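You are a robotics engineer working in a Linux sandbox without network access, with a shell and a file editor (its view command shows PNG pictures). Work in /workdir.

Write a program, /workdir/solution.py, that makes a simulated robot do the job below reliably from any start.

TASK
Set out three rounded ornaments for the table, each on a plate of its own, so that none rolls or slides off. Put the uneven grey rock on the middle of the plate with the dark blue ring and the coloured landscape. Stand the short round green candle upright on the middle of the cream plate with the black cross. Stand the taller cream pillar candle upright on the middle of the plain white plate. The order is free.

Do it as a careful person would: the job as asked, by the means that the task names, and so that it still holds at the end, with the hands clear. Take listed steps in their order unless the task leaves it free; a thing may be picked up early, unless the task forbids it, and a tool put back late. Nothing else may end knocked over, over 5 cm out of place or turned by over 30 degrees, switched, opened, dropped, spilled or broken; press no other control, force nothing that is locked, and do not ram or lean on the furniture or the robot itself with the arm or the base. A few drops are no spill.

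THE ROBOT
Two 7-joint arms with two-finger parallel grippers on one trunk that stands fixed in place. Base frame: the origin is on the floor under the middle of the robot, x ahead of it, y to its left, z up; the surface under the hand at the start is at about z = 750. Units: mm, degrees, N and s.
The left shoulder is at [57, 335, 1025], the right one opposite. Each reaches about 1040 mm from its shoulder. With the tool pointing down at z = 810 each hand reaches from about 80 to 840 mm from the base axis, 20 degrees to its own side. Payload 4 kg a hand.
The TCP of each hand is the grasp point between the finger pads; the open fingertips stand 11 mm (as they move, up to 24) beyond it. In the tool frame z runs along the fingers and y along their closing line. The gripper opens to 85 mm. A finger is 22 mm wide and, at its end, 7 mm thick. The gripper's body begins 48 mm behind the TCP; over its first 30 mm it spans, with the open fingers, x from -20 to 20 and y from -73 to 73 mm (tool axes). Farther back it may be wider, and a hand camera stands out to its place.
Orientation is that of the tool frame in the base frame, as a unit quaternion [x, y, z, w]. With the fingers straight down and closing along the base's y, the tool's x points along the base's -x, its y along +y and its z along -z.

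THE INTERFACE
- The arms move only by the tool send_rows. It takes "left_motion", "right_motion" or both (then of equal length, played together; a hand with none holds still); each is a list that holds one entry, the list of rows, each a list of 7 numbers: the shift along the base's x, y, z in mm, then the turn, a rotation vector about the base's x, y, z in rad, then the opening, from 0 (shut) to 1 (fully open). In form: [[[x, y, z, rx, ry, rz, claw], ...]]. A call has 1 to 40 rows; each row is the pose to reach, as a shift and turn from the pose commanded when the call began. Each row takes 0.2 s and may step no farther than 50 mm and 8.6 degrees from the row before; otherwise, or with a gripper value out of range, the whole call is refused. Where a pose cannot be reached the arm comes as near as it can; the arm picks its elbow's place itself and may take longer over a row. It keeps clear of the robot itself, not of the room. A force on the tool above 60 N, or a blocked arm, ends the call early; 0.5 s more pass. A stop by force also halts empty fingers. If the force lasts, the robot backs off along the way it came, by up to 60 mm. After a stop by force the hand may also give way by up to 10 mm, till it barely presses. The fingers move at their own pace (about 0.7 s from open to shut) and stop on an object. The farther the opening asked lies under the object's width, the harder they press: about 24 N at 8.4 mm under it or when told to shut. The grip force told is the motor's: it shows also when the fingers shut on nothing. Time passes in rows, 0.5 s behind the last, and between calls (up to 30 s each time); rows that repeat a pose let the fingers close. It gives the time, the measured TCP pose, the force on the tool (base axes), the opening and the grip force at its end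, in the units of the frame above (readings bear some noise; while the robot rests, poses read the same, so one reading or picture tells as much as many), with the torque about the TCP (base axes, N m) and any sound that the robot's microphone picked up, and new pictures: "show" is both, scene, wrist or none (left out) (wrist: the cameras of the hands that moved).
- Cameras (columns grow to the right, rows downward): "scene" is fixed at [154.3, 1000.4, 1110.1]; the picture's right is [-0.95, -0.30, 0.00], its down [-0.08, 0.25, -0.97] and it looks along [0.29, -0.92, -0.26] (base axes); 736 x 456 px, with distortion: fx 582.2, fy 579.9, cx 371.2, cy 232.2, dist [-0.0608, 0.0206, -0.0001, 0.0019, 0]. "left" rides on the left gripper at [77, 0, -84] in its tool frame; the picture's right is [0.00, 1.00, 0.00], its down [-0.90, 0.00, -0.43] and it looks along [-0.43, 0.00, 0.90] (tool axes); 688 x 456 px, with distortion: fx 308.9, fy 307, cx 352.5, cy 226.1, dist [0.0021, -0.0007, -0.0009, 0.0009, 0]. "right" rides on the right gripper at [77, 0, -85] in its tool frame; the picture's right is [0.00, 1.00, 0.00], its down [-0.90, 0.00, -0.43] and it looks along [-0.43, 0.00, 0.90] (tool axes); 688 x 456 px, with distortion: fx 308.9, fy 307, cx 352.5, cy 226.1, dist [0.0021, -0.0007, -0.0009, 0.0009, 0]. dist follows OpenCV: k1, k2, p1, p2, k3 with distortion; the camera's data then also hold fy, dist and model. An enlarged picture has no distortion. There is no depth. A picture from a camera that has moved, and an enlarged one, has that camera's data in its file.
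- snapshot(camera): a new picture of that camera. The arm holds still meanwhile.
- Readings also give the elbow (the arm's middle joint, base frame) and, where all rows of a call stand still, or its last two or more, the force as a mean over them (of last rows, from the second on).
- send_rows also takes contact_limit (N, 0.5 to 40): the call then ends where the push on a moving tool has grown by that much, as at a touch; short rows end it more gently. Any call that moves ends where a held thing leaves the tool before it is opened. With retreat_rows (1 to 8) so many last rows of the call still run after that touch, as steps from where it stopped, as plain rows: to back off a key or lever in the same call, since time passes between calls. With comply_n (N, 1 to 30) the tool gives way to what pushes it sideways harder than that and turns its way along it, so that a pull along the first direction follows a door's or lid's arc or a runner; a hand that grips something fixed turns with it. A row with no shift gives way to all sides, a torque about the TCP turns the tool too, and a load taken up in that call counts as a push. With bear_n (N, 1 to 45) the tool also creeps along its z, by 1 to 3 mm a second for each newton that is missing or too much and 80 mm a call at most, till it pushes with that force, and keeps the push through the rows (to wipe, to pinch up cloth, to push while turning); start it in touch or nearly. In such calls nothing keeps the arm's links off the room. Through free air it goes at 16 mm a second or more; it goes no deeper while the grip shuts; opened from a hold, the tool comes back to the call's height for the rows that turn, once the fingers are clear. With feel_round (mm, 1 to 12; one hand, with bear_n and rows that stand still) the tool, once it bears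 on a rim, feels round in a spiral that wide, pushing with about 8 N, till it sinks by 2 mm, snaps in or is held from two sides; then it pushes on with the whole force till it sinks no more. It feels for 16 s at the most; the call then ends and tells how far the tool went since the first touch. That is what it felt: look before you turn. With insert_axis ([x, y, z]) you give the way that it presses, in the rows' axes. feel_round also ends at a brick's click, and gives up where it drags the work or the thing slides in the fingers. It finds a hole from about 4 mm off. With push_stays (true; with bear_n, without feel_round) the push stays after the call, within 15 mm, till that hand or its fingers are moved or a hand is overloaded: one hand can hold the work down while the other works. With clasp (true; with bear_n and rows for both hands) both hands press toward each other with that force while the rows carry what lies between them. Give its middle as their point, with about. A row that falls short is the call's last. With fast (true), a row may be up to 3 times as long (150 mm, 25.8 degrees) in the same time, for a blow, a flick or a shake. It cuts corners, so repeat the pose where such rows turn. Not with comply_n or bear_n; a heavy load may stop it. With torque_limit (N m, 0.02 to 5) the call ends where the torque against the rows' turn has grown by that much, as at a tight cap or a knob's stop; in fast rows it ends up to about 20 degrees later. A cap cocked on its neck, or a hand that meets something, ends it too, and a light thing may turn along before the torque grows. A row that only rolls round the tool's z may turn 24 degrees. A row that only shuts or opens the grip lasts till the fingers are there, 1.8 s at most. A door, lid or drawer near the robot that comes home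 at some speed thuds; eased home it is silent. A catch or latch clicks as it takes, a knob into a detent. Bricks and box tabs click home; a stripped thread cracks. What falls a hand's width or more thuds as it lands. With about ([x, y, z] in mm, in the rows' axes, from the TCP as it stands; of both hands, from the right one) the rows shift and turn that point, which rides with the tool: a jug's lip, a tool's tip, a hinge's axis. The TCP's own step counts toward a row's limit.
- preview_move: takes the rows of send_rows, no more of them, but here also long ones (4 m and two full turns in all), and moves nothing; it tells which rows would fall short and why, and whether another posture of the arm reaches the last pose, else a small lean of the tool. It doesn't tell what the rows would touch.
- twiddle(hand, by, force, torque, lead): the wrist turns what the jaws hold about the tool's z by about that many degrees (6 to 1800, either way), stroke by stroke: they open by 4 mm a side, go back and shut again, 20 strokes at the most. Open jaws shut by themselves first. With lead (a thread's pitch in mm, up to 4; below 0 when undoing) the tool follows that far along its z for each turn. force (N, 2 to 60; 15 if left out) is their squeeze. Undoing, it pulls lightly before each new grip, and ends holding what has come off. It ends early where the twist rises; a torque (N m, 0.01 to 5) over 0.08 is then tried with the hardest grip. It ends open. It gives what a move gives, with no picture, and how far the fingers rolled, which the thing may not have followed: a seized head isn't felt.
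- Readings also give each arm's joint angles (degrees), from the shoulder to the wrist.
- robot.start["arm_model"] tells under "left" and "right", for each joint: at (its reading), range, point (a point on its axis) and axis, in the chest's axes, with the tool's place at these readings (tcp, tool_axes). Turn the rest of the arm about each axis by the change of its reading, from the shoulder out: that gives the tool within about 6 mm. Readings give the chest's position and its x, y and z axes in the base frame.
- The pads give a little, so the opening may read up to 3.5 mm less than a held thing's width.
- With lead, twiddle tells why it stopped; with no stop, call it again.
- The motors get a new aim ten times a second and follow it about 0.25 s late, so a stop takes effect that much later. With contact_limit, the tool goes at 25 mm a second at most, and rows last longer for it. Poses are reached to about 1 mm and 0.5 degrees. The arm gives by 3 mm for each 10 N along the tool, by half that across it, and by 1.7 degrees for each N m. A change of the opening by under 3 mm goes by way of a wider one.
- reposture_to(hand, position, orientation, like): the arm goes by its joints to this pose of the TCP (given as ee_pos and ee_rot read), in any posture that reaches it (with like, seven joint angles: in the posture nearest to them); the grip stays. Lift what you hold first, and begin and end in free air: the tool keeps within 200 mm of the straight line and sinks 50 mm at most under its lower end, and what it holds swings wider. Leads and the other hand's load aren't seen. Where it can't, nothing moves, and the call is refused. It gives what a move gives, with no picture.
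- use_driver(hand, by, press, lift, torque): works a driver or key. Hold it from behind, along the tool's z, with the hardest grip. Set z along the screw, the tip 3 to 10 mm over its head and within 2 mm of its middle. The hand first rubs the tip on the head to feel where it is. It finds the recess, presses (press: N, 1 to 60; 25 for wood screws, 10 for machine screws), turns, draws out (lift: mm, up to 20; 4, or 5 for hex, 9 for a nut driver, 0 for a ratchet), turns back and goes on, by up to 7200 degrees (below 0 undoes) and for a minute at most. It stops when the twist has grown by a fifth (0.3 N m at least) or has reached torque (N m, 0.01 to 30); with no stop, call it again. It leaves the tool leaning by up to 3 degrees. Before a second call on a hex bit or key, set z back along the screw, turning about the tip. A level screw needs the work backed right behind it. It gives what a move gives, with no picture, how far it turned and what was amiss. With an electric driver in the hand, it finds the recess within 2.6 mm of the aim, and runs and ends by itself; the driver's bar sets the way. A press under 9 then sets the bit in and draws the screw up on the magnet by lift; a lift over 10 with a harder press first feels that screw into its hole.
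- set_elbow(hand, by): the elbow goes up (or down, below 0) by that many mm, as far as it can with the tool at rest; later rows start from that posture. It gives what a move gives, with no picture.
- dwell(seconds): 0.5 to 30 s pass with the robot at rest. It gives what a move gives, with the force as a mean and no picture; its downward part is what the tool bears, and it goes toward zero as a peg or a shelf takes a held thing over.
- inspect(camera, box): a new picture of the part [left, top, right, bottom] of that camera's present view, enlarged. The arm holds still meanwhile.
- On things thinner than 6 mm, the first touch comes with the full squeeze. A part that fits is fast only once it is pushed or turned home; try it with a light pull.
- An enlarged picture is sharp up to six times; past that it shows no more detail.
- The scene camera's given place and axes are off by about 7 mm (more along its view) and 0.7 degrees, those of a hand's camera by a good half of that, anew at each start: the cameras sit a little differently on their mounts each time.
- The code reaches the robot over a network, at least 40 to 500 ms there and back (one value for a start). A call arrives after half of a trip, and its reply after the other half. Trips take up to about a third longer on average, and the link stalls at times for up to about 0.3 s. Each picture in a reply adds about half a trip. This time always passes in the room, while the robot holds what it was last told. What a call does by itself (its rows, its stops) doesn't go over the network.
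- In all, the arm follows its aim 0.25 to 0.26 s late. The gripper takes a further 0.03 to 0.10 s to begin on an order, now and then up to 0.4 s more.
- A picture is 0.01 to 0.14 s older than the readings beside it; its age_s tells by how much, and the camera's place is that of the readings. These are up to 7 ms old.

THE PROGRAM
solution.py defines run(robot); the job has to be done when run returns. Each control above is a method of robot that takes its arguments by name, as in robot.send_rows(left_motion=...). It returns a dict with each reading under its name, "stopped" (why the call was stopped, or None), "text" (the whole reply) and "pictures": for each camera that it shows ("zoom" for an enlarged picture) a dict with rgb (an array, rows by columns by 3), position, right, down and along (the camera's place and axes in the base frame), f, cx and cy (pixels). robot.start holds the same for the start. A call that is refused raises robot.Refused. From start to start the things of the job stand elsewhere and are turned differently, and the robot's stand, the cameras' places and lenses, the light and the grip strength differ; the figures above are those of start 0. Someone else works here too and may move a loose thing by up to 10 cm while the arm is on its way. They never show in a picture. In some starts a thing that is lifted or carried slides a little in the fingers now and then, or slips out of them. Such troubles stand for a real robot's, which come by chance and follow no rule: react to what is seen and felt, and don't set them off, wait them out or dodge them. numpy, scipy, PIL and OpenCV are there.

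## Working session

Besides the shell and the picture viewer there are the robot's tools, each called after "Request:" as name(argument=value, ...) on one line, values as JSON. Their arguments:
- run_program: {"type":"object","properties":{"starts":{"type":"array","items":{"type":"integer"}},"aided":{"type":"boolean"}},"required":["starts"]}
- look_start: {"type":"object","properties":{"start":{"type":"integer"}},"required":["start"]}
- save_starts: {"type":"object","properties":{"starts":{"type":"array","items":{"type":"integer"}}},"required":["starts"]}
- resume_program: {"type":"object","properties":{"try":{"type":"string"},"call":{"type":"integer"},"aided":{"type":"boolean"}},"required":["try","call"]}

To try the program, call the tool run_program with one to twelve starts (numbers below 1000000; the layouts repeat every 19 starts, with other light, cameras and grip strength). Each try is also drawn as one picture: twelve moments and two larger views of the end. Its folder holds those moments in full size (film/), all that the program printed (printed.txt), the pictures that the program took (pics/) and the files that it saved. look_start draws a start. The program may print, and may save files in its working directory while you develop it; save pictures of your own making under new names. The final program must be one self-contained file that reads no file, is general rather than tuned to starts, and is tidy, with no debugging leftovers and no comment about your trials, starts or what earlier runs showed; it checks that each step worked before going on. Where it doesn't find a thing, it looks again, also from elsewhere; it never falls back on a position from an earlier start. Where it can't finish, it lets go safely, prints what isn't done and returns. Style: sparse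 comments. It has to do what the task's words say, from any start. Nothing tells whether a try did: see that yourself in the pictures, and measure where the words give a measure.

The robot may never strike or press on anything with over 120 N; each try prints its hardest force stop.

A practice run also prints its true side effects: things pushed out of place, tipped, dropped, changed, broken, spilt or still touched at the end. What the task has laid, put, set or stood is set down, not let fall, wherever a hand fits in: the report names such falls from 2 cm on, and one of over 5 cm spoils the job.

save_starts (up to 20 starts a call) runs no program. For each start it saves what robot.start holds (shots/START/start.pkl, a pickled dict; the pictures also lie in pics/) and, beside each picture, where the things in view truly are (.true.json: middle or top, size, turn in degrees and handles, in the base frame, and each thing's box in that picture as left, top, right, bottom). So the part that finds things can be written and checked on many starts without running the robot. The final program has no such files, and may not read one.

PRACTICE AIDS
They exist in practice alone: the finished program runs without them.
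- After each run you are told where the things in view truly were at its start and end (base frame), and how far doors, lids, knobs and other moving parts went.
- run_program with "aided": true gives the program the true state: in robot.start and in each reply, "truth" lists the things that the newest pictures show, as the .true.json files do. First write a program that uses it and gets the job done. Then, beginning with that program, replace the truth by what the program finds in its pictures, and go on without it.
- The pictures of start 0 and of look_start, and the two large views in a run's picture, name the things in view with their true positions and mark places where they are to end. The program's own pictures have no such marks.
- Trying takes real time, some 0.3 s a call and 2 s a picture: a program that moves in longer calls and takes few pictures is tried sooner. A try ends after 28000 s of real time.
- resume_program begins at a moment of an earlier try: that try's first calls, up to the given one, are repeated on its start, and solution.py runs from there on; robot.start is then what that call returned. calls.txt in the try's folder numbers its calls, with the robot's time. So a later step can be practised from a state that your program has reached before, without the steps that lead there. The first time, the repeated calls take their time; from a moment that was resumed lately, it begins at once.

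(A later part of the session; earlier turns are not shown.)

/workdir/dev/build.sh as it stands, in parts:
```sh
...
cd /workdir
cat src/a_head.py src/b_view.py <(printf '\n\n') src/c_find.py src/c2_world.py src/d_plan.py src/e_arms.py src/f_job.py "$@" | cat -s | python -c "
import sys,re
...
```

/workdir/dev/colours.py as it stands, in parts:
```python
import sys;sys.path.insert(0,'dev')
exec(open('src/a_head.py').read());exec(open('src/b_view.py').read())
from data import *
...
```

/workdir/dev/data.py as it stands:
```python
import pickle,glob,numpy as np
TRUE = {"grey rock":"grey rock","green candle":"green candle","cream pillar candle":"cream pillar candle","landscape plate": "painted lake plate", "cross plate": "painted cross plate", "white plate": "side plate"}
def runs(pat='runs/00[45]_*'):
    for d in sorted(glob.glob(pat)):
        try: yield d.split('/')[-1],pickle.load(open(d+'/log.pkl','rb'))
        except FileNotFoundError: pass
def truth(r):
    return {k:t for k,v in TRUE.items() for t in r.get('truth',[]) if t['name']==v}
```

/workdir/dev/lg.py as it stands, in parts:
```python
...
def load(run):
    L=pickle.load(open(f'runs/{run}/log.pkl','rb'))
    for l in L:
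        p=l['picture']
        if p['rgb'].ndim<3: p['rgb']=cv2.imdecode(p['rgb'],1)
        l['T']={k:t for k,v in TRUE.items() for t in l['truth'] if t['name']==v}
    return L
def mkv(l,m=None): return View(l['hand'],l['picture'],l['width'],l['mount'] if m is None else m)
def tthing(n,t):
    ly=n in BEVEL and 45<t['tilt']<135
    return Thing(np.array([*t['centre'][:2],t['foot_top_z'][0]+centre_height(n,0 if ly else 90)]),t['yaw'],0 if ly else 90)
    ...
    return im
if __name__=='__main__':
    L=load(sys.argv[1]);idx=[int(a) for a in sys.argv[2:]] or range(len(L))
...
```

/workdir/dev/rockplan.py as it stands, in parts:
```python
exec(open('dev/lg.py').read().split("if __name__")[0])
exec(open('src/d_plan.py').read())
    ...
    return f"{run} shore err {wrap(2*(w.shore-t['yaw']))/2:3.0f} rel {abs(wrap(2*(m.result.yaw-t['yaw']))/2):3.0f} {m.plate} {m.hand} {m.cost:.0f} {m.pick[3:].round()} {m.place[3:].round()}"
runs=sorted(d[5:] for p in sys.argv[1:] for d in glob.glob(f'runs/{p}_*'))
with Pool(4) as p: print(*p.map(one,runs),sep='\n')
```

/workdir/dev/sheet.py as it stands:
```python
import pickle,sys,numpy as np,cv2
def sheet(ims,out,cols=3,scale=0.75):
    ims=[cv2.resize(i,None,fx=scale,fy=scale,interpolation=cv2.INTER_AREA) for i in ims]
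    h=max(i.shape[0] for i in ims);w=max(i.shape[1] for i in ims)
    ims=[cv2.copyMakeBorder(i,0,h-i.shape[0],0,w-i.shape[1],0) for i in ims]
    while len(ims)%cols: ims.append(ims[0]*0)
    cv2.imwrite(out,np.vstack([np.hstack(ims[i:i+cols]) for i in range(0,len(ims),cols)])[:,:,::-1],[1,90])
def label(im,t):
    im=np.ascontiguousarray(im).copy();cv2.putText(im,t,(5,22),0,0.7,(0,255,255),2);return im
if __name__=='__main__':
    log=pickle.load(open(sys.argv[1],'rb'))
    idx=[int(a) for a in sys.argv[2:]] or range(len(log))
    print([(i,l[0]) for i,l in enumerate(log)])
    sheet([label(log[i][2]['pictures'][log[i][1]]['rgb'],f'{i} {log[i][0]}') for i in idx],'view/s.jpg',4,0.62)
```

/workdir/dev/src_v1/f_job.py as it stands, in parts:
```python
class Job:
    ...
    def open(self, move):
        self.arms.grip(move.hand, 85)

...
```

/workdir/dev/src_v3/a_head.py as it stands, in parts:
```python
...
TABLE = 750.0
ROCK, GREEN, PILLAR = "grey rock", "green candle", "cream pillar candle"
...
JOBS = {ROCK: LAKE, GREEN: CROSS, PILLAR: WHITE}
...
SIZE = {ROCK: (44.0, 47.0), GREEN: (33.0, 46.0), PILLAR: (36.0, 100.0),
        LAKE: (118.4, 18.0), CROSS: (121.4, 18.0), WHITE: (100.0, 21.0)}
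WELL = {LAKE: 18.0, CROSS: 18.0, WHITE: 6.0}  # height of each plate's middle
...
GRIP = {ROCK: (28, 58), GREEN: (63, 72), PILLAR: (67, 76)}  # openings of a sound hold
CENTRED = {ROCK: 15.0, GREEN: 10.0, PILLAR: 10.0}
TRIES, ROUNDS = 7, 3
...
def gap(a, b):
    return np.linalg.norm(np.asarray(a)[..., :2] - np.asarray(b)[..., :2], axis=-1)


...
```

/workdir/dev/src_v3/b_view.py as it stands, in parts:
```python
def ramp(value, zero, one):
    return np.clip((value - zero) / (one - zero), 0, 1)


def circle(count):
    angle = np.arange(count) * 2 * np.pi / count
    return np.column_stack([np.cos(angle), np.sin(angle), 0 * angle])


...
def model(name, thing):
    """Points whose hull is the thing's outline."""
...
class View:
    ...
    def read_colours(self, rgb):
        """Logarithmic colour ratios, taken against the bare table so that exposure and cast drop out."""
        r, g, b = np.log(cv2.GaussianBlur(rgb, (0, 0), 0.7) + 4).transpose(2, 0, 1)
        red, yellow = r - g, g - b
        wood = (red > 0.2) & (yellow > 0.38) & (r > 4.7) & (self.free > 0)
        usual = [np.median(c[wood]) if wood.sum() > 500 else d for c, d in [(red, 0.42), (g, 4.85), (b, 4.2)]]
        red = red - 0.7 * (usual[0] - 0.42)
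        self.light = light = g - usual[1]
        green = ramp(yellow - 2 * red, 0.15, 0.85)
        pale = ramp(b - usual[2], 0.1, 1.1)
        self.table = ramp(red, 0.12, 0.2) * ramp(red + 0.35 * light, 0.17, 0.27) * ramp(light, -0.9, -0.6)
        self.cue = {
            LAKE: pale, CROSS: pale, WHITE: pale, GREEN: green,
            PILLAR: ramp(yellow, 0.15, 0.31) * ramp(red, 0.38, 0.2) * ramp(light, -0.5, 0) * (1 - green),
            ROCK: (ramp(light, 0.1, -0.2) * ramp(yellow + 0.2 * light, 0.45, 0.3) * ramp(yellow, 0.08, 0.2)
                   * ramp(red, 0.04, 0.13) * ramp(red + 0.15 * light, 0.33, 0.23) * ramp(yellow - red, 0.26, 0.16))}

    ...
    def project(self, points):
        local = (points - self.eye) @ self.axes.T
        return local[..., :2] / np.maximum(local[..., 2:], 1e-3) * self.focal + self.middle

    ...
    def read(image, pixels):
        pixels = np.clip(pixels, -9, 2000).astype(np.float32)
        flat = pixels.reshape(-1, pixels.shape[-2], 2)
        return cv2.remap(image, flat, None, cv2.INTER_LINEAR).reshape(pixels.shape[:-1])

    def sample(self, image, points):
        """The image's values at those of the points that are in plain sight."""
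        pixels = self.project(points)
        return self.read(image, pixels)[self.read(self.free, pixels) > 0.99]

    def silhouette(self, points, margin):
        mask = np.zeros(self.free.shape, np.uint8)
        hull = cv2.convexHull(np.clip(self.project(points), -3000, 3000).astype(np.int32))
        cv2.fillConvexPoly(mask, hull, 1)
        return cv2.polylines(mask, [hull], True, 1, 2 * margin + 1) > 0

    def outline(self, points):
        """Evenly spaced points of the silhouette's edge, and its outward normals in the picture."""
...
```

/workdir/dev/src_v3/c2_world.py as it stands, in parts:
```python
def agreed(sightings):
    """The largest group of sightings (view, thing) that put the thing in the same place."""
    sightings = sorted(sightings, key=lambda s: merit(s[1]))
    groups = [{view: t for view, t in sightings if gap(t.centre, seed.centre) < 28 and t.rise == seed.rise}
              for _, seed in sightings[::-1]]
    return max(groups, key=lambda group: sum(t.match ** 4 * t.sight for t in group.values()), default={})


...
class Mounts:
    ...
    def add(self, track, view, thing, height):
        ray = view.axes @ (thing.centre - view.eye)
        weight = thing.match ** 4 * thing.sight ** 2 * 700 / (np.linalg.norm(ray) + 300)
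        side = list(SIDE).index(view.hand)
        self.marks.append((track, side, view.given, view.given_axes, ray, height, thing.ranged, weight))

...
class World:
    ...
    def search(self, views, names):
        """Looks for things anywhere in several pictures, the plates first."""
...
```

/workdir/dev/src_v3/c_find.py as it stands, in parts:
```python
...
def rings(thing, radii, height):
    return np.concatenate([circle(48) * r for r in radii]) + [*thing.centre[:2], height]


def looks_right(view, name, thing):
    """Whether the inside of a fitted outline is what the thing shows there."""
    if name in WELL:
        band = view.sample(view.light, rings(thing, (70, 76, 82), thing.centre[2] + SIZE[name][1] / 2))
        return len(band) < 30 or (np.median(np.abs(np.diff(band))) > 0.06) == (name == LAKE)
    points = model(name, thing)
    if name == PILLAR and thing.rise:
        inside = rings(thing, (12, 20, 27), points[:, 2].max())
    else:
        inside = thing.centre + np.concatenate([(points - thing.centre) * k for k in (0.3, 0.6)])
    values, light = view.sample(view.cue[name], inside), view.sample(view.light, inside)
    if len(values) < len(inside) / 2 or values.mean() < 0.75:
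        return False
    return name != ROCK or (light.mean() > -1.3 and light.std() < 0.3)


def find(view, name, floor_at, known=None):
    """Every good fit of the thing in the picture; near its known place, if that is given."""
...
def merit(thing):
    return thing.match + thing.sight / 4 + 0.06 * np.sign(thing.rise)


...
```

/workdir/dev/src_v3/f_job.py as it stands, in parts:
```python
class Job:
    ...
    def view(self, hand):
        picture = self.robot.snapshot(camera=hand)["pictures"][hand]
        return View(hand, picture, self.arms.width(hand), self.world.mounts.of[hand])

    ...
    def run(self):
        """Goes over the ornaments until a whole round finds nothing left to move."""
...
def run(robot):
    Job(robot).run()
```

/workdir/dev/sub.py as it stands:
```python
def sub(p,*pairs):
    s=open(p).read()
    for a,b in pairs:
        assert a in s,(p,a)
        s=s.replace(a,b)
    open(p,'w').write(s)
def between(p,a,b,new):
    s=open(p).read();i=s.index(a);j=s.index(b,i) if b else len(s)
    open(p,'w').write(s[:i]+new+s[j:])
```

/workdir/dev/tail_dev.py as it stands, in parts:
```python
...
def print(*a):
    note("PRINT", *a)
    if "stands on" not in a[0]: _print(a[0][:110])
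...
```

View /workdir/view/s.jpg

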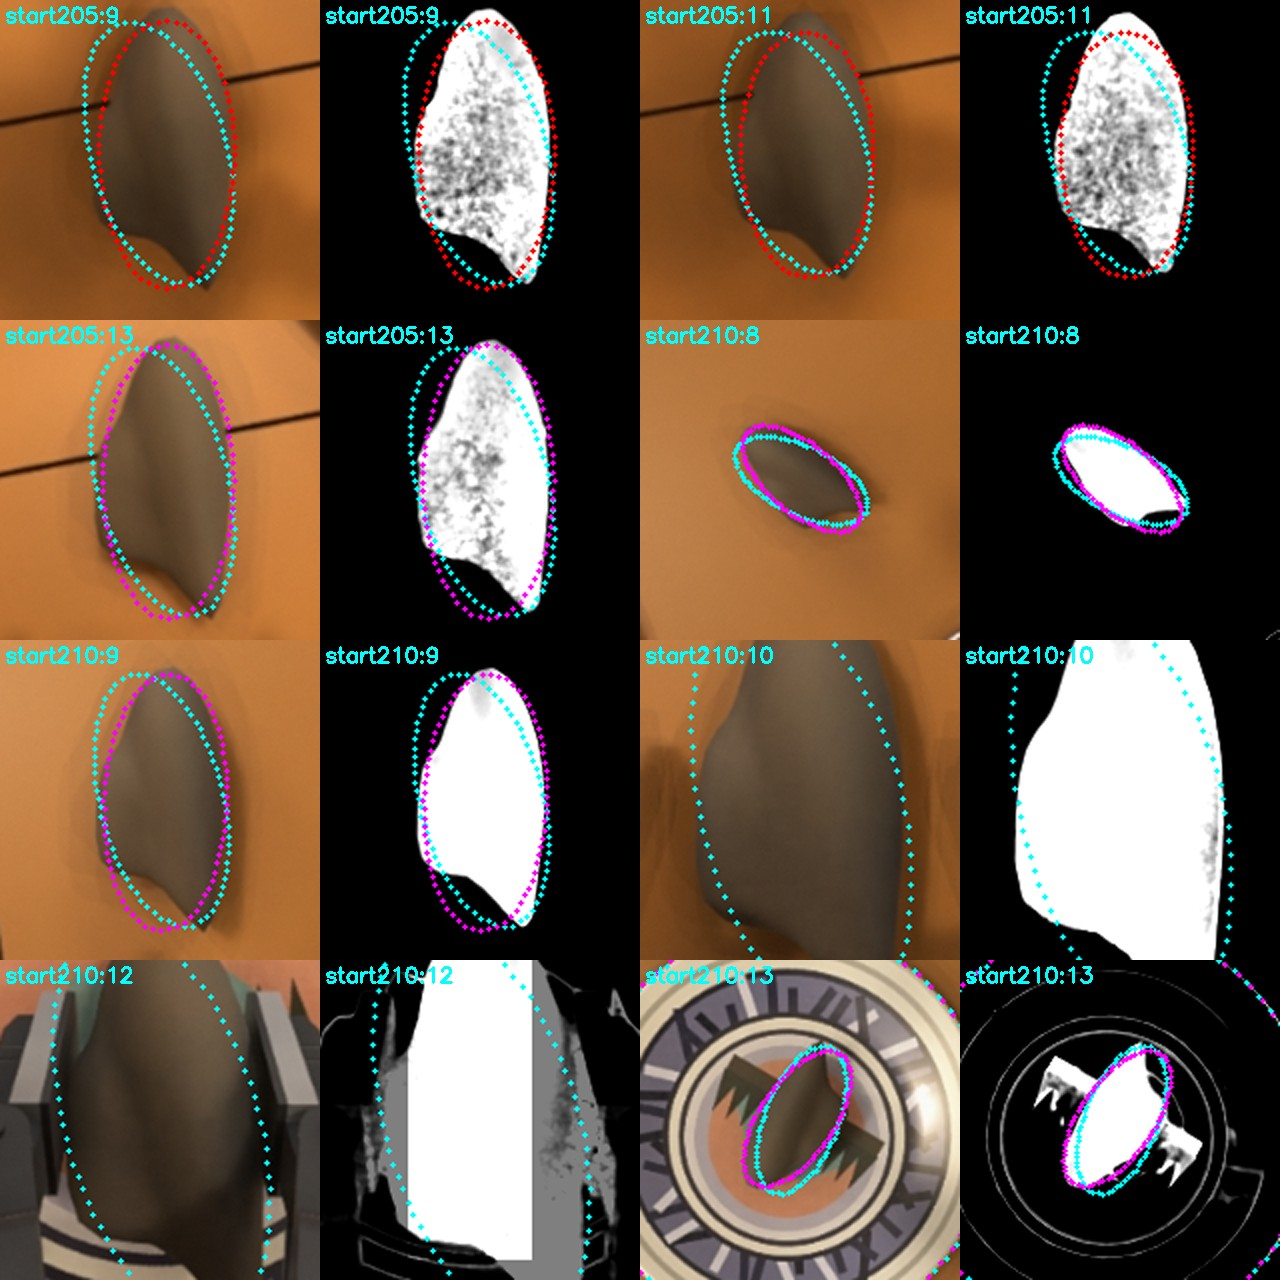

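```bash
cd /workdir && cat > dev/margins.py <<'EOF'
exec(open('dev/lg.py').read().split("if __name__")[0])
from multiprocessing import Pool
src=open('src/b_view.py').read().replace("        green = ramp(","        self.red, self.yellow, self.usual = red, yellow, usual\n        green = ramp(")
exec(src)
def one(run):
    out=[]
    for i,l in enumerate(load(run)):
        v=mkv(l)
        for n in JOBS:
            if n not in l['T'] or (n!=ROCK and l['T'][n]['tilt']>5): continue
            t=tthing(n,l['T'][n]);pts=model(n,t)
            ins=rings(t,(12,20,27),pts[:,2].max()) if n==PILLAR else t.centre+np.concatenate([(pts-t.centre)*k for k in (.3,.6)])
            d=np.linalg.norm(t.centre-v.eye)
            if len(v.sample(v.light,ins))<.95*len(ins) or d<165: continue
            out.append((run,i,n,d,*[v.sample(x,ins).mean() for x in (v.cue[n],v.red,v.yellow,v.light)],v.usual[0],v.usual[1]-v.usual[2]))
    return out
runs=sorted(d[5:] for p in sys.argv[1:] for d in glob.glob(f'runs/{p}_*'))
with Pool(4) as p: R=sum(p.map(one,runs),[])
pickle.dump(R,open('dev/margins.pkl','wb'))
np.set_printoptions(precision=2)
for n in JOBS:
    r=[x for x in R if x[2]==n];A=np.array([x[3:] for x in r]);print(n,len(r),'cue pct',np.percentile(A[:,1],[1,5,25,50]))
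    seen=set()
    for x in sorted(r,key=lambda x:x[4]):
        if x[0] in seen or len(seen)>7: continue
        seen.add(x[0]);print('  ',x[0],x[1],round(x[3]),np.array(x[4:]))
EOF
python -W ignore dev/margins.py 013 014 015 017 018 022
```

```text
grey rock 269 cue pct [0.8  0.91 0.99 1.  ]
   014_start49 10 190 [ 0.59  0.16  0.24 -0.09  0.46  0.73]
   022_start205 11 186 [ 0.7   0.21  0.4  -0.64  0.51  0.89]
   018_start49 9 196 [ 0.9   0.19  0.26 -0.23  0.45  0.67]
   017_start49 9 193 [ 0.9   0.19  0.26 -0.2   0.45  0.68]
   018_start46 5 580 [ 0.91  0.27  0.4  -0.71  0.42  0.71]
   017_start46 5 581 [ 0.91  0.27  0.41 -0.7   0.42  0.71]
   013_start46 5 604 [ 0.91  0.27  0.41 -0.74  0.42  0.71]
   013_start45 3 563 [ 0.91  0.2   0.29 -0.34  0.43  0.68]
green candle 322 cue pct [1. 1. 1. 1.]
   013_start41 0 628 [ 0.98 -0.29  0.68 -0.37  0.35  0.64]
   013_start45 7 650 [ 1.   -0.27  0.49 -0.07  0.41  0.65]
   013_start40 7 639 [ 1.   -0.27  0.46 -0.02  0.37  0.65]
   017_start39 7 658 [ 1.   -0.29  0.55 -0.21  0.39  0.67]
   014_start49 7 646 [ 1.   -0.27  0.61 -0.29  0.44  0.68]
   017_start55 1 657 [ 1.   -0.23  0.56 -0.28  0.36  0.55]
   018_start55 1 656 [ 1.   -0.23  0.56 -0.28  0.36  0.55]
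   014_start48 43 676 [ 1.   -0.27  0.58 -0.23  0.44  0.63]
cream pillar candle 242 cue pct [0.93 0.98 1.   1.  ]
   014_start53 4 457 [0.82 0.04 0.3  0.42 0.37 0.59]
   013_start42 4 502 [0.92 0.13 0.3  0.47 0.35 0.57]
   015_start69 2 498 [0.95 0.14 0.3  0.44 0.32 0.57]
   013_start41 2 444 [0.95 0.14 0.33 0.45 0.34 0.61]
   013_start39 20 329 [0.96 0.16 0.3  0.41 0.37 0.57]
   022_start205 32 319 [0.96 0.13 0.43 0.5  0.46 0.75]
   015_start70 20 325 [0.98 0.1  0.36 0.5  0.45 0.64]
   017_start39 4 514 [0.99 0.15 0.31 0.44 0.37 0.57]
```

```bash
cd /workdir && cat > dev/margins2.py <<'EOF'
import pickle,numpy as np
np.set_printoptions(precision=2,suppress=True)
R=pickle.load(open('dev/margins.pkl','rb'))
for n in ("grey rock","green candle","cream pillar candle"):
    A=np.array([x[3:] for x in R if x[2]==n]);d,cue,red,yel,light,ur,uy=A.T
    X=np.column_stack([uy-.66,light-light.mean(),np.ones(len(d))])
    c=np.linalg.lstsq(X,yel,rcond=None)[0];print(n,'yellow~',c,'sd',yel.std().round(3),'->',(yel-X@c).std().round(3),'uy',np.percentile(uy,[0,5,50,95,100]))
    if n=="grey rock":
        for k in (0,.3,.5,.7):
            y=yel-k*(uy-.66)
            print(k,'y',np.percentile(y,[0,2,50,98,100]),'y+.2l',np.percentile(y+.2*light,[0,50,98,100]),'y-r',np.percentile(y-red,[0,50,98,100]))
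        print('light near',np.percentile(light[d<250],[0,50,90,98,100]),'far',np.percentile(light[d>250],[0,50,90,98,100]),'red',np.percentile(red,[0,2,50,98,100]),np.percentile(red+.15*light,[50,98,100]))
    if n[0]=='c':
        for k in (0,.3,.5,.7): print(k,np.percentile(yel-k*(uy-.66),[0,2,50,98,100]))
EOF
python dev/margins2.py; cat dev/evalfind.py | head -40
```

```text
grey rock yellow~ [ 0.28 -0.15  0.29] sd 0.04 -> 0.029 uy [0.54 0.57 0.67 0.75 0.89]
0 y [0.23 0.24 0.28 0.41 0.44] y+.2l [0.1  0.2  0.29 0.32] y-r [0.04 0.08 0.16 0.19]
0.3 y [0.21 0.23 0.28 0.39 0.44] y+.2l [0.11 0.19 0.27 0.31] y-r [0.05 0.08 0.14 0.16]
0.5 y [0.19 0.22 0.29 0.38 0.45] y+.2l [0.1  0.19 0.26 0.31] y-r [0.03 0.08 0.12 0.16]
0.7 y [0.18 0.2  0.29 0.39 0.45] y+.2l [0.07 0.19 0.26 0.32] y-r [0.01 0.08 0.14 0.16]
light near [-0.89 -0.49 -0.27 -0.2  -0.09] far [-0.89 -0.47 -0.25 -0.2  -0.2 ] red [0.15 0.16 0.2  0.27 0.3 ] [0.14 0.17 0.19]
green candle yellow~ [ 0.39 -0.37  0.57] sd 0.059 -> 0.031 uy [0.55 0.58 0.65 0.72 0.75]
cream pillar candle yellow~ [ 0.44 -0.13  0.37] sd 0.021 -> 0.014 uy [0.56 0.58 0.61 0.67 0.75]
0 [0.3  0.31 0.34 0.4  0.43]
0.3 [0.29 0.33 0.36 0.41 0.42]
0.5 [0.28 0.34 0.37 0.41 0.43]
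0.7 [0.27 0.34 0.38 0.43 0.44]
import sys,time;sys.path.insert(0,'dev')
for f in ['a_head','b_view','c_find','c2_world']: exec(open(f'src/{f}.py').read())
from data import *
from multiprocessing import Pool
cv2.setNumThreads(1)
def opening(log,i):
    tag=log[i][0]
    return {ROCK:72,LAKE:40,CROSS:68,WHITE:72}.get(tag,85)
def mkview(log,i,M=None):
    tag,h,r=log[i];T=truth(r)
    v=View(h,r['pictures'][h],opening(log,i),M[h] if M else np.zeros(6))
    if tag in WELL:
        o=[k for k in JOBS if JOBS[k]==tag][0]
        if o in T:
            p=model(o,Thing(np.array(T[o]['centre']),T[o]['yaw']))
            v.free[v.silhouette(np.vstack([p,p-[0,0,20]]),15)]=0
    return v,T
def one(a):
    n,log=a;out=[]
    V=[mkview(log,i)[0] for i in range(6)]
    G=[agreed([(v,t) for v in V for t in find(v,name,lambda c:TABLE)]) for name in SIZE if name!=ROCK]
    M=calibrate([g for g in G if len(g)>1])
    pickle.dump(M,open(f'runs/{n}/mount.pkl','wb'))
    for i,(tag,h,r) in enumerate(log):
        v,T=mkview(log,i,M)
        def floor_at(c):
            for p in WELL:
                if p in T and gap(c,T[p]['centre'])<SIZE[p][0]: return TABLE+WELL[p]
            return TABLE
        for name in (SIZE if tag=='all' else [tag]):
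            f=find(v,name,floor_at)
            t=T.get(name);sight=0
            if t:
                th=Thing(np.array(t['centre']),t['yaw'],0 if name in BEVEL and t['tilt']>45 else 90)
                sight=contrast(v,name,th,3,np.zeros((1,3)))[1].mean()
            out.append(dict(right=v.axes[0],M=M[h],run=n,i=i,tag=tag,name=name,found=[(x.centre,x.yaw,x.rise,x.match,x.sight) for x in f],t=t,sight=sight,dist=t and np.linalg.norm(v.eye-t['centre'])))
    return out
if __name__=='__main__':
    t=time.time()
    with Pool(2) as p: res=sum(p.map(one,list(runs(*sys.argv[1:]))),[])
```

```bash
cd /workdir && nproc && python - <<'EOF'
import sys;sys.path.insert(0,'dev')
from sub import *
sub('src/b_view.py',('''        red = red - 0.7 * (usual[0] - 0.42)
''','''        red, yellow = red - 0.7 * (usual[0] - 0.42), yellow - 0.35 * (usual[1] - usual[2] - 0.66)
'''),('ramp(light, 0.1, -0.2)','ramp(light, 0.15, -0.12)'))
EOF
cat > dev/compare.py <<'EOF'
exec(open('dev/lg.py').read().split("if __name__")[0])
from multiprocessing import Pool
import collections
New=View;exec(open('dev/src_v3/b_view.py').read());Old=View
def one(run):
    out=[];L=load(run);last={}
    for i,l in enumerate(L):
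        last.update(l['T']);tags=[t[0] for t in l['tags']]
        def floor_at(c): return TABLE+next((WELL[p] for p in WELL if p in last and gap(c,last[p]['centre'])<SIZE[p][0]),0)
        for n in JOBS:
            if i>=8 and n not in tags: continue
            t=l['T'].get(n);row=[]
            if i>=8 and not t: continue
            for V in (Old,New):
                v=V(l['hand'],l['picture'],l['width'],l['mount'])
                f=find(v,n,floor_at,tthing(n,t) if i>=8 else None)
                e=[gap(x.centre,t['centre']) if t else 999 for x in f]
                best=e[int(np.argmax([merit(x) for x in f]))] if f else None
                row.append((best,sum(x>30 for x in e)))
            out.append((run,i,n,row))
    return out
runs=sorted(d[5:] for p in sys.argv[1:] for d in glob.glob(f'runs/{p}_*'))
with Pool(4) as p: R=sum(p.map(one,runs,1),[])
for n in JOBS:
    for near in (0,1):
        r=[x for x in R if x[2]==n and (x[1]>=8)==near]
        print(n,'near' if near else 'survey',len(r),*[f"| found {len(e)} err {np.percentile(e,[50,95])} false {sum(x[3][k][1]>0 for x in r)}" for k in (0,1) for e in [[x[3][k][0] for x in r if x[3][k][0] is not None and x[3][k][0]<30]]])
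print([(x[0],x[1],x[2][:5],x[3][0][1],x[3][1][1]) for x in R if x[3][0][1] or x[3][1][1]][:30])
print('lost',[(x[0],x[1],x[2][:5]) for x in R if x[3][0][0] is not None and x[3][1][0] is None])
EOF
time python -W ignore dev/compare.py 013 014 015 018 022
```

```text
2
grey rock survey 248 | found 74 err [ 4.7 11.4] false 18 | found 74 err [ 4.7 11.4] false 22
grey rock near 147 | found 143 err [ 2.1 10.5] false 3 | found 147 err [ 2.1 10.1] false 3
green candle survey 248 | found 102 err [ 5.1 13.1] false 4 | found 102 err [ 5.1 13.1] false 6
green candle near 160 | found 158 err [0.9 1.9] false 0 | found 158 err [0.9 1.9] false 0
cream pillar candle survey 248 | found 65 err [3.9 8.7] false 0 | found 65 err [3.9 8.7] false 0
cream pillar candle near 152 | found 149 err [0.8 1.9] false 0 | found 149 err [0.8 1.9] false 0
[('013_start38', 3, 'grey ', np.int64(1), np.int64(1)), ('013_start38', 5, 'grey ', np.int64(1), np.int64(1)), ('013_start39', 3, 'grey ', np.int64(1), np.int64(2)), ('013_start39', 5, 'grey ', np.int64(1), np.int64(1)), ('013_start39', 13, 'grey ', np.int64(1), np.int64(1)), ('013_start39', 26, 'grey ', np.int64(1), np.int64(1)), ('013_start40', 5, 'grey ', np.int64(1), np.int64(1)), ('013_start41', 3, 'grey ', np.int64(1), np.int64(1)), ('013_start41', 5, 'grey ', np.int64(1), np.int64(1)), ('013_start42', 5, 'grey ', np.int64(1), np.int64(1)), ('013_start43', 3, 'grey ', 0, np.int64(1)), ('013_start43', 4, 'green', np.int64(3), np.int64(3)), ('013_start43', 5, 'grey ', np.int64(0), np.int64(1)), ('013_start44', 4, 'grey ', 0, np.int64(1)), ('013_start44', 5, 'grey ', np.int64(1), np.int64(1)), ('013_start45', 5, 'grey ', np.int64(2), np.int64(1)), ('013_start46', 5, 'grey ', np.int64(2), np.int64(1)), ('013_start47', 5, 'grey ', np.int64(1), np.int64(1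)), ('014_start48', 5, 'grey ', np.int64(1), np.int64(1)), ('014_start49', 3, 'grey ', np.int64(1), np.int64(1)), ('014_start49', 4, 'green', np.int64(1), np.int64(1)), ('014_start49', 24, 'grey ', np.int64(1), np.int64(1)), ('014_start51', 4, 'green', np.int64(2), np.int64(2)), ('014_start51', 5, 'grey ', np.int64(1), np.int64(1)), ('014_start53', 2, 'green', np.int64(0), np.int64(1)), ('014_start53', 5, 'grey ', np.int64(1), np.int64(1)), ('015_start55', 5, 'grey ', np.int64(1), np.int64(0)), ('018_start44', 4, 'grey ', 0, np.int64(1)), ('018_start46', 4, 'green', np.int64(3), np.int64(3)), ('018_start46', 5, 'grey ', np.int64(2), np.int64(1))]
lost []
real	3m10.265s
user	6m8.512s
sys	0m3.937s
```

```bash
cd /workdir && cat > dev/falses.py <<'EOF'
exec(open('dev/lg.py').read().split("if __name__")[0])
from multiprocessing import Pool
def one(run):
    L=load(run)[:8];vs=[mkv(l) for l in L];w=World();w.clutter.carve=lambda *a:None
    w.search(vs,list(WELL));T={};out=[];ims=[]
    for l in L: T.update(l['T'])
    for n in (ROCK,GREEN):
        S=[(v,t) for v in vs for t in find(v,n,w.floor_at)]
        good=[s for s in S if gap(s[1].centre,T[n]['centre'])<30];bad=[s for s in S if gap(s[1].centre,T[n]['centre'])>=30]
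        sc=lambda g:sum(t.match**4*t.sight for t in agreed(g).values())
        if bad:
            v,t=max(agreed(bad).items(),key=lambda s:s[1].match);i=vs.index(v)
            out.append(f"{run} {n[:5]} true {sc(good):.2f} x{len(agreed(good))} false {sc(bad):.2f} x{len(agreed(bad))} m {t.match:.2f} at {t.centre[:2].round()}")
            im=L[i]['picture']['rgb'].copy()
            for p in v.project(v.outline(model(n,t))[0])[::3]: cv2.circle(im,tuple(p.round().astype(int)),0,(255,0,255),-1)
            c=v.project(t.centre).astype(int)
            ims.append(label(cv2.resize(cv2.copyMakeBorder(im,60,60,60,60,cv2.BORDER_CONSTANT)[c[1]+10:c[1]+110,c[0]+10:c[0]+110],None,fx=2,fy=2),run[9:]+n[:5]))
        elif sc(good)<.35: out.append(f"{run} {n[:5]} true {sc(good):.2f} x{len(agreed(good))}")
    return out,ims
runs=sorted(d[5:] for p in sys.argv[1:] for d in glob.glob(f'runs/{p}_*'))
with Pool(2) as p: R=p.map(one,runs,1)
print(*sum((r[0] for r in R),[]),sep='\n');sheet(sum((r[1] for r in R),[])[:28],'view/s.jpg',7,1)
EOF
python -W ignore dev/falses.py 013 014 015 018 022
```

```text
013_start38 grey  true 0.99 x2 false 0.36 x1 m 0.77 at [ 694. -523.]
013_start39 grey  true 1.05 x2 false 0.26 x1 m 0.72 at [ 694. -522.]
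013_start40 grey  true 0.97 x2 false 0.41 x1 m 0.80 at [ 748. -576.]
013_start41 grey  true 0.94 x2 false 0.58 x2 m 0.79 at [ 696. -574.]
013_start43 grey  true 1.03 x2 false 0.51 x1 m 0.85 at [ 695. -572.]
013_start43 green true 3.00 x3 false 0.33 x1 m 0.81 at [625. 641.]
013_start44 grey  true 1.15 x2 false 0.43 x1 m 0.81 at [ 749. -576.]
013_start46 grey  true 1.07 x2 false 0.33 x1 m 0.77 at [ 749. -574.]
013_start47 grey  true 1.48 x3 false 0.30 x1 m 0.76 at [ 748. -576.]
014_start48 grey  true 0.96 x2 false 0.42 x1 m 0.81 at [ 748. -575.]
014_start49 grey  true 0.88 x2 false 0.24 x1 m 0.73 at [ 703. -577.]
014_start49 green true 3.00 x3 false 0.36 x1 m 0.84 at [625. 639.]
014_start51 green true 4.00 x4 false 0.37 x1 m 0.83 at [625. 638.]
014_start53 grey  true 2.17 x4 false 0.48 x1 m 0.83 at [ 747. -524.]
015_start55 grey  true 0.54 x1 false 0.23 x1 m 0.69 at [ 694. -574.]
015_start56 grey  true 1.41 x3 false 0.19 x1 m 0.66 at [ 690. -574.]
018_start44 grey  true 1.17 x2 false 0.21 x1 m 0.68 at [760. 358.]
018_start46 green true 2.86 x3 false 0.33 x1 m 0.80 at [675. 639.]
022_start205 grey  true 1.31 x3 false 0.34 x1 m 0.76 at [ 747. -521.]
```

View /workdir/view/s.jpg

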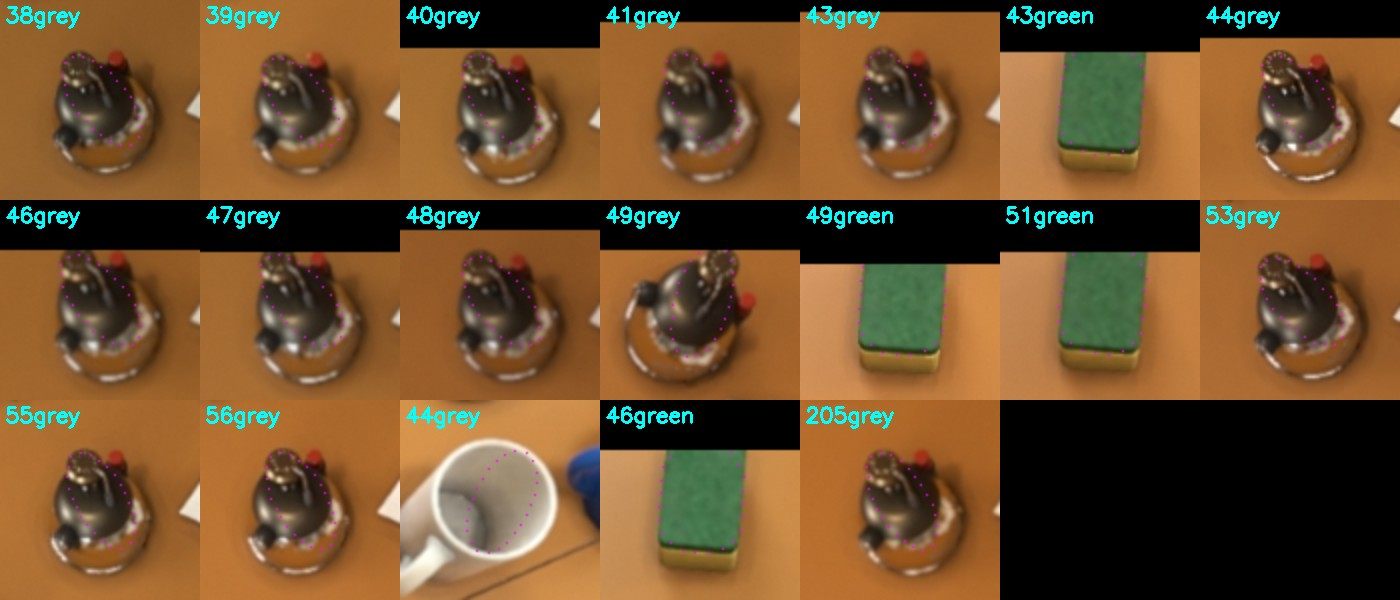

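```bash
cd /workdir && cat > dev/rockfeat.py <<'EOF'
exec(open('dev/lg.py').read().split("if __name__")[0])
from multiprocessing import Pool
def one(run):
    out=[];L=load(run);last={}
    for l in L[:8]: last.update(l['T'])
    for i,l in enumerate(L):
        last.update(l['T']);tags=[t[0] for t in l['tags']]
        def floor_at(c): return TABLE+next((WELL[p] for p in WELL if p in last and gap(c,last[p]['centre'])<SIZE[p][0]),0)
        if i>=8 and ROCK not in tags: continue
        v=mkv(l);t=last[ROCK];F=find(v,ROCK,floor_at,tthing(ROCK,t) if i>=8 else None)
        F=[f for f in F if gap(f.centre,t['centre'])>30]+sorted([f for f in F if gap(f.centre,t['centre'])<=30],key=merit)[-1:]
        for f in F:
            pts=model(ROCK,f);d=np.linalg.norm(f.centre-v.eye)
            ins=f.centre+np.concatenate([(pts-f.centre)*k for k in (.3,.6)]);li=v.sample(v.light,ins)
            core=v.silhouette(f.centre+.6*(pts-f.centre),0)&(v.free>0)
            sig=3*v.focal[0]/d
            rough=(v.light-cv2.GaussianBlur(v.light,(0,0),sig))[core].std()
            m=int(14*v.focal[0]/d);ring=v.silhouette(pts,m)&~v.silhouette(pts,m//3)&(v.free>0)
            out.append((run,i,gap(f.centre,t['centre'])<=30,floor_at(f.centre)>TABLE,f.centre[:2].round(),d,f.match,v.sample(v.cue[ROCK],ins).mean(),li.mean(),li.std(),rough,v.table[ring].mean(),v.cue[ROCK][ring].mean()))
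    return out
runs=sorted(d[5:] for p in sys.argv[1:] for d in glob.glob(f'runs/{p}_*'))
with Pool(2) as p: R=sum(p.map(one,runs,1),[])
pickle.dump(R,open('dev/rockfeat.pkl','wb'))
np.set_printoptions(precision=3)
print('d match cue light std rough table ringcue')
for k,sel in [('true table far',lambda x:x[2] and not x[3] and x[5]>260),('true table near',lambda x:x[2] and not x[3] and x[5]<=260),('true plate',lambda x:x[2] and x[3]),('false table',lambda x:not x[2] and not x[3]),('false plate',lambda x:not x[2] and x[3])]:
    A=np.array([x[5:] for x in R if sel(x)]);print(k,len(A))
    if len(A): print(np.percentile(A,[0,5,50,95,100],axis=0))
print([(x[0],x[1],x[4]) for x in R if not x[2] and (x[1]>7 or x[3])])
EOF
python -W ignore dev/rockfeat.py 013 014 015 018 022
```

```text
d match cue light std rough table ringcue
true table far 112
[[341.9     0.733   0.916  -0.773   0.051   0.005   0.742   0.   ]
 [351.543   0.805   0.993  -0.67    0.059   0.009   0.846   0.   ]
 [496.699   0.833   1.     -0.489   0.103   0.018   0.994   0.   ]
 [654.768   0.883   1.     -0.207   0.182   0.032   1.      0.003]
 [709.879   0.976   1.     -0.194   0.229   0.039   1.      0.068]]
true table near 42
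[[146.916   0.793   0.824  -0.848   0.061   0.013   0.902   0.   ]
 [178.834   0.805   0.977  -0.762   0.063   0.015   0.918   0.   ]
 [192.089   0.83    1.     -0.514   0.158   0.023   0.984   0.001]
 [202.875   1.      1.     -0.258   0.254   0.044   0.998   0.005]
 [231.431   1.      1.     -0.107   0.294   0.052   1.      0.012]]
true plate 68
[[175.469   0.698   0.933  -0.705   0.048   0.008   0.1     0.066]
 [324.652   0.731   0.976  -0.689   0.059   0.013   0.17    0.102]
 [337.965   0.776   1.     -0.471   0.134   0.031   0.405   0.133]
 [346.531   0.902   1.     -0.252   0.217   0.052   0.513   0.171]
 [351.434   0.965   1.     -0.213   0.225   0.078   0.529   0.214]]
false table 26
[[272.396   0.61    0.752  -1.079   0.073   0.006   0.108   0.064]
 [398.943   0.645   0.792  -1.064   0.075   0.018   0.233   0.068]
 [578.992   0.75    0.828  -0.866   0.279   0.113   0.612   0.119]
 [610.835   0.821   0.927  -0.313   0.3     0.145   0.697   0.228]
 [613.937   0.857   0.954  -0.144   0.3     0.167   0.717   0.245]]
false plate 0
[('013_start39', 13, array([ 222., -232.])), ('013_start39', 26, array([ 228., -235.])), ('014_start49', 24, array([ 695., -575.]))]
```

```bash
cd /workdir && python - <<'EOF'
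import sys;sys.path.insert(0,'dev')
from sub import *
sub('src/c_find.py',('light.std() < 0.3)','light.std() < 0.45)'))
EOF
python -W ignore dev/rockfeat.py 013 014 015 018 022 >/dev/null; python - <<'EOF'
import pickle,numpy as np
np.set_printoptions(precision=3,suppress=True,linewidth=200)
R=pickle.load(open('/workdir/dev/rockfeat.pkl','rb'))
F=sorted([x for x in R if not x[2]],key=lambda x:x[10]);print(len(F))
for x in F[:12]: print(x[0],x[1],x[4],np.array(x[5:]))
print('true')
for x in sorted([x for x in R if x[2]],key=lambda x:-x[10])[:7]: print(x[0],x[1],x[3],np.array(x[5:]))
print(sorted(round(x[9],2) for x in R if x[2])[-6:])
EOF
```

```text
58
013_start44 4 [774. 363.] [563.615   0.704   0.872  -0.144   0.094   0.006   0.232   0.155]
018_start44 4 [768. 360.] [541.424   0.726   0.822  -0.158   0.134   0.017   0.235   0.149]
013_start38 3 [ 217. -358.] [503.09    0.68    0.848  -0.949   0.073   0.019   0.108   0.239]
013_start39 3 [ 220. -359.] [501.863   0.722   0.802  -0.907   0.073   0.021   0.294   0.177]
013_start39 26 [ 228. -235.] [398.295   0.633   0.79   -1.022   0.082   0.042   0.372   0.166]
013_start39 13 [ 222. -232.] [400.886   0.61    0.802  -1.079   0.145   0.048   0.297   0.139]
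013_start39 3 [ 696. -520.] [566.76    0.739   0.891  -0.805   0.249   0.08    0.69    0.081]
013_start41 3 [ 713. -581.] [595.475   0.728   0.851  -0.778   0.28    0.087   0.506   0.192]
018_start55 3 [ 386. -721.] [591.164   0.663   0.833  -1.197   0.433   0.092   0.303   0.315]
014_start49 23 [ 697. -555.] [401.333   0.774   0.788  -0.355   0.383   0.096   0.839   0.04 ]
013_start42 5 [ 743. -517.] [578.906   0.821   0.752  -0.86    0.266   0.098   0.699   0.064]
014_start49 11 [ 697. -556.] [400.86    0.721   0.774  -0.361   0.377   0.1     0.82    0.087]
true
014_start52 17 True [186.701   0.75    0.938  -0.55    0.345   0.151   0.141   0.041]
014_start52 15 True [179.228   0.772   0.961  -0.595   0.2     0.066   0.1     0.066]
015_start68 28 True [343.781   0.846   0.963  -0.269   0.13    0.055   0.497   0.141]
014_start52 14 True [324.516   0.903   0.993  -0.676   0.177   0.053   0.197   0.155]
015_start71 9 False [192.453   0.806   1.     -0.774   0.255   0.052   0.997   0.   ]
014_start52 16 True [325.182   0.901   0.996  -0.675   0.186   0.051   0.191   0.149]
013_start41 13 True [327.912   0.882   0.989  -0.38    0.118   0.05    0.485   0.102]
[np.float32(0.23), np.float32(0.24), np.float32(0.25), np.float32(0.26), np.float32(0.29), np.float32(0.34)]
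```

```bash
cd /workdir && python - <<'EOF' && dev/build.sh && sed -n '/^def looks_right/,/^def find/p' solution.py && python -W ignore dev/falses.py 013 014 015 018 022
import sys;sys.path.insert(0,'dev')
from sub import *
sub('src/c_find.py',('''    return name != ROCK or (light.mean() > -1.3 and light.std() < 0.45)
''','''    return name != ROCK or (light.mean() > -1.3 and roughness(view, inside) < 0.07)
'''),('''def looks_right(''','''def roughness(view, points):
    """How much the brightness varies over a few millimetres: little on matt stone, much on shiny metal."""
    scale = 3 * view.focal[0] / np.linalg.norm(points.mean(0) - view.eye)
    detail = view.light - cv2.GaussianBlur(view.light, (0, 0), scale)
    return detail[view.silhouette(points, 0) & (view.free > 0)].std()


def looks_right('''))
sub('src/a_head.py',('ROCK: 15.0','ROCK: 12.0'))
EOF
cat > dev/rocknear.py <<'EOF'
exec(open('dev/lg.py').read().split("if __name__")[0])
from multiprocessing import Pool
def one(run):
    out=[];last={}
    for i,l in enumerate(load(run)):
        last.update(l['T'])
        def floor_at(c): return TABLE+next((WELL[p] for p in WELL if p in last and gap(c,last[p]['centre'])<SIZE[p][0]),0)
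        if i<8 or ROCK not in [t[0] for t in l['tags']] or ROCK not in l['T']: continue
        t=l['T'][ROCK];F=find(mkv(l),ROCK,floor_at,tthing(ROCK,t))
        out.append((run,i,gap(max(F,key=merit).centre,t['centre']) if F else None))
    return out
runs=sorted(d[5:] for p in sys.argv[1:] for d in glob.glob(f'runs/{p}_*'))
with Pool(2) as p: R=sum(p.map(one,runs,1),[])
print(len(R),'missed',[r[:2] for r in R if r[2] is None],'wrong',[r[:2] for r in R if r[2] and r[2]>30])
EOF
python -W ignore dev/rocknear.py 013 014 015 018 022
```

```text
1016 solution.py
def looks_right(view, name, thing):
    """Whether the inside of a fitted outline is what the thing shows there."""
    if name in WELL:
        band = view.sample(view.light, rings(thing, (70, 76, 82), thing.centre[2] + SIZE[name][1] / 2))
        return len(band) < 30 or (np.median(np.abs(np.diff(band))) > 0.06) == (name == LAKE)
    points = model(name, thing)
    if name == PILLAR and thing.rise:
        inside = rings(thing, (12, 20, 27), points[:, 2].max())
    else:
        inside = thing.centre + np.concatenate([(points - thing.centre) * k for k in (0.3, 0.6)])
    values, light = view.sample(view.cue[name], inside), view.sample(view.light, inside)
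    if len(values) < len(inside) / 2 or values.mean() < 0.75:
        return False
    return name != ROCK or (light.mean() > -1.3 and roughness(view, inside) < 0.07)


def find(view, name, floor_at, known=None):
013_start38 grey  true 0.99 x2 false 0.21 x1 m 0.68 at [ 221. -358.]
013_start39 grey  true 1.05 x2 false 0.25 x1 m 0.71 at [ 220. -360.]
013_start43 green true 3.00 x3 false 0.33 x1 m 0.81 at [625. 641.]
013_start44 grey  true 1.15 x2 false 0.22 x1 m 0.68 at [765. 360.]
014_start49 green true 3.00 x3 false 0.36 x1 m 0.84 at [625. 639.]
014_start51 green true 4.00 x4 false 0.37 x1 m 0.83 at [625. 638.]
018_start44 grey  true 1.17 x2 false 0.21 x1 m 0.68 at [760. 358.]
018_start46 green true 2.86 x3 false 0.33 x1 m 0.80 at [675. 639.]
147 missed [('014_start52', 17)] wrong []
```

Request:
run_program(starts=[205,210], aided=true)

```text
start 205: the program ran to its end; ended at 171 s after 101 calls; force stops 0; side effects: none; picture: runs/023_start205/film.png
truly, at the start (base frame, mm): grey rock middle [654.0, -108.0, 773.0], turned -88.0 degrees; painted lake plate middle [449.0, -284.0, 759.0], turned 156.0 degrees; green candle middle [612.0, 266.0, 776.0], turned -124.0 degrees; painted cross plate middle [826.0, -7.0, 759.0], turned -177.0 degrees; cream pillar candle middle [405.0, 429.0, 804.0], turned -18.0 degrees; side plate middle [434.0, 25.0, 760.0], turned 63.0 degrees; mug middle [700.0, 400.0, 797.0], turned -160.0 degrees; gas knob middle [748.0, -478.0, 789.0], turned to 0.0 degrees (shut 0.0, open 120.0)
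truly, at the end (base frame, mm): grey rock middle [448.0, -286.0, 791.0], turned -112.0 degrees; painted lake plate middle [449.0, -284.0, 759.0], turned 156.0 degrees; green candle middle [825.0, -8.0, 794.0], turned -149.0 degrees; painted cross plate middle [826.0, -7.0, 759.0], turned -177.0 degrees; cream pillar candle middle [433.0, 26.0, 810.0], turned -69.0 degrees; side plate middle [434.0, 25.0, 760.0], turned 63.0 degrees; smoked plastic grounds cup middle [409.0, -671.0, 778.0], turned 172.0 degrees; paper towel middle [571.0, -584.0, 753.0], its own corners [[688.0, -554.0, 752.0], [492.0, -505.0, 760.0], [460.0, -615.0, 751.0], [664.0, -665.0, 751.0]], 93% lying open; black chamber stand middle [588.0, -614.0, 786.0], turned 180.0 degrees; black coffee scoop middle [520.0, -680.0, 756.0], turned 142.0 degrees; bamboo stirring paddle middle [627.0, -596.0, 772.0], turned 142.0 degrees; teaspoon middle [640.0, 530.0, 757.0], turned -10.0 degrees; mug middle [700.0, 400.0, 797.0], turned -160.0 degrees; sponge middle [680.0, 700.0, 766.0]
truly, parts that move: gas knob turns from 0 (shut) to 120 (open) degrees: 0 at the start, 0 to 0 on the way, 0 at the end; igniter button slides from 0 (shut) to 4 (open) mm: -0 at the start, -0 to -0 on the way, -0 at the end
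The grey rock stands on the landscape plate.
The green candle stands on the cross plate.
The cream pillar candle stands on the white plate.

start 210: the program ran to its end; ended at 223 s after 121 calls; force stops 0; side effects: none; picture: runs/023_start210/film.png
truly, at the start (base frame, mm): grey rock middle [833.0, -403.0, 773.0], turned -121.0 degrees; painted lake plate middle [396.0, -190.0, 759.0], turned 2.0 degrees; green candle middle [729.0, 200.0, 776.0], turned 106.0 degrees; painted cross plate middle [717.0, -175.0, 759.0], turned 4.0 degrees; cream pillar candle middle [300.0, 498.0, 804.0], turned -168.0 degrees; side plate middle [402.0, 82.0, 760.0], turned -89.0 degrees; smoked plastic grounds cup middle [359.0, -671.0, 778.0], turned 172.0 degrees; mug middle [650.0, 400.0, 797.0], turned -160.0 degrees; black coffee scoop middle [470.0, -680.0, 756.0], turned 142.0 degrees; black chamber stand middle [538.0, -614.0, 786.0], turned 180.0 degrees; paper towel middle [521.0, -584.0, 753.0], its own corners [[638.0, -554.0, 752.0], [442.0, -505.0, 760.0], [410.0, -615.0, 751.0], [614.0, -665.0, 751.0]], 93% lying open; bamboo stirring paddle middle [577.0, -596.0, 772.0], turned 142.0 degrees; mug middle [800.0, 380.0, 797.0], turned 150.0 degrees; teaspoon middle [590.0, 530.0, 757.0], turned -10.0 degrees
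truly, at the end (base frame, mm): grey rock middle [395.0, -200.0, 791.0], turned -78.0 degrees; painted lake plate middle [396.0, -190.0, 759.0], turned 2.0 degrees; green candle middle [717.0, -176.0, 794.0], turned 79.0 degrees; painted cross plate middle [717.0, -175.0, 759.0], turned 4.0 degrees; cream pillar candle middle [403.0, 82.0, 810.0], turned 165.0 degrees; side plate middle [402.0, 82.0, 760.0], turned -89.0 degrees; bamboo stirring paddle middle [577.0, -596.0, 772.0], turned 142.0 degrees; black chamber stand middle [538.0, -614.0, 786.0], turned 180.0 degrees; paper towel middle [521.0, -584.0, 753.0], its own corners [[638.0, -554.0, 752.0], [442.0, -505.0, 760.0], [410.0, -615.0, 751.0], [614.0, -665.0, 751.0]], 93% lying open; black coffee scoop middle [470.0, -680.0, 756.0], turned 142.0 degrees; teaspoon middle [590.0, 530.0, 757.0], turned -10.0 degrees; smoked plastic grounds cup middle [359.0, -671.0, 778.0], turned 172.0 degrees; mug middle [650.0, 400.0, 797.0], turned -160.0 degrees; igniter button middle [687.0, -547.0, 795.0], slid to -0.0 (shut 0.0, open 4.0); gas knob middle [698.0, -478.0, 789.0], turned to 0.0 degrees (shut 0.0, open 120.0); butane burner middle [693.0, -515.0, 792.0], turned 171.0 degrees
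truly, parts that move: igniter button slides from 0 (shut) to 4 (open) mm: -0 at the start, -0 to -0 on the way, -0 at the end; gas knob turns from 0 (shut) to 120 (open) degrees: 0 at the start, 0 to 0 on the way, 0 at the end
The cream pillar candle: stopped in row 9 (left hand): the held thing left the tool; the commanded pose is now the measured one.
The grey rock stands on the landscape plate.
The green candle stands on the cross plate.
The cream pillar candle stands on the white plate.
```

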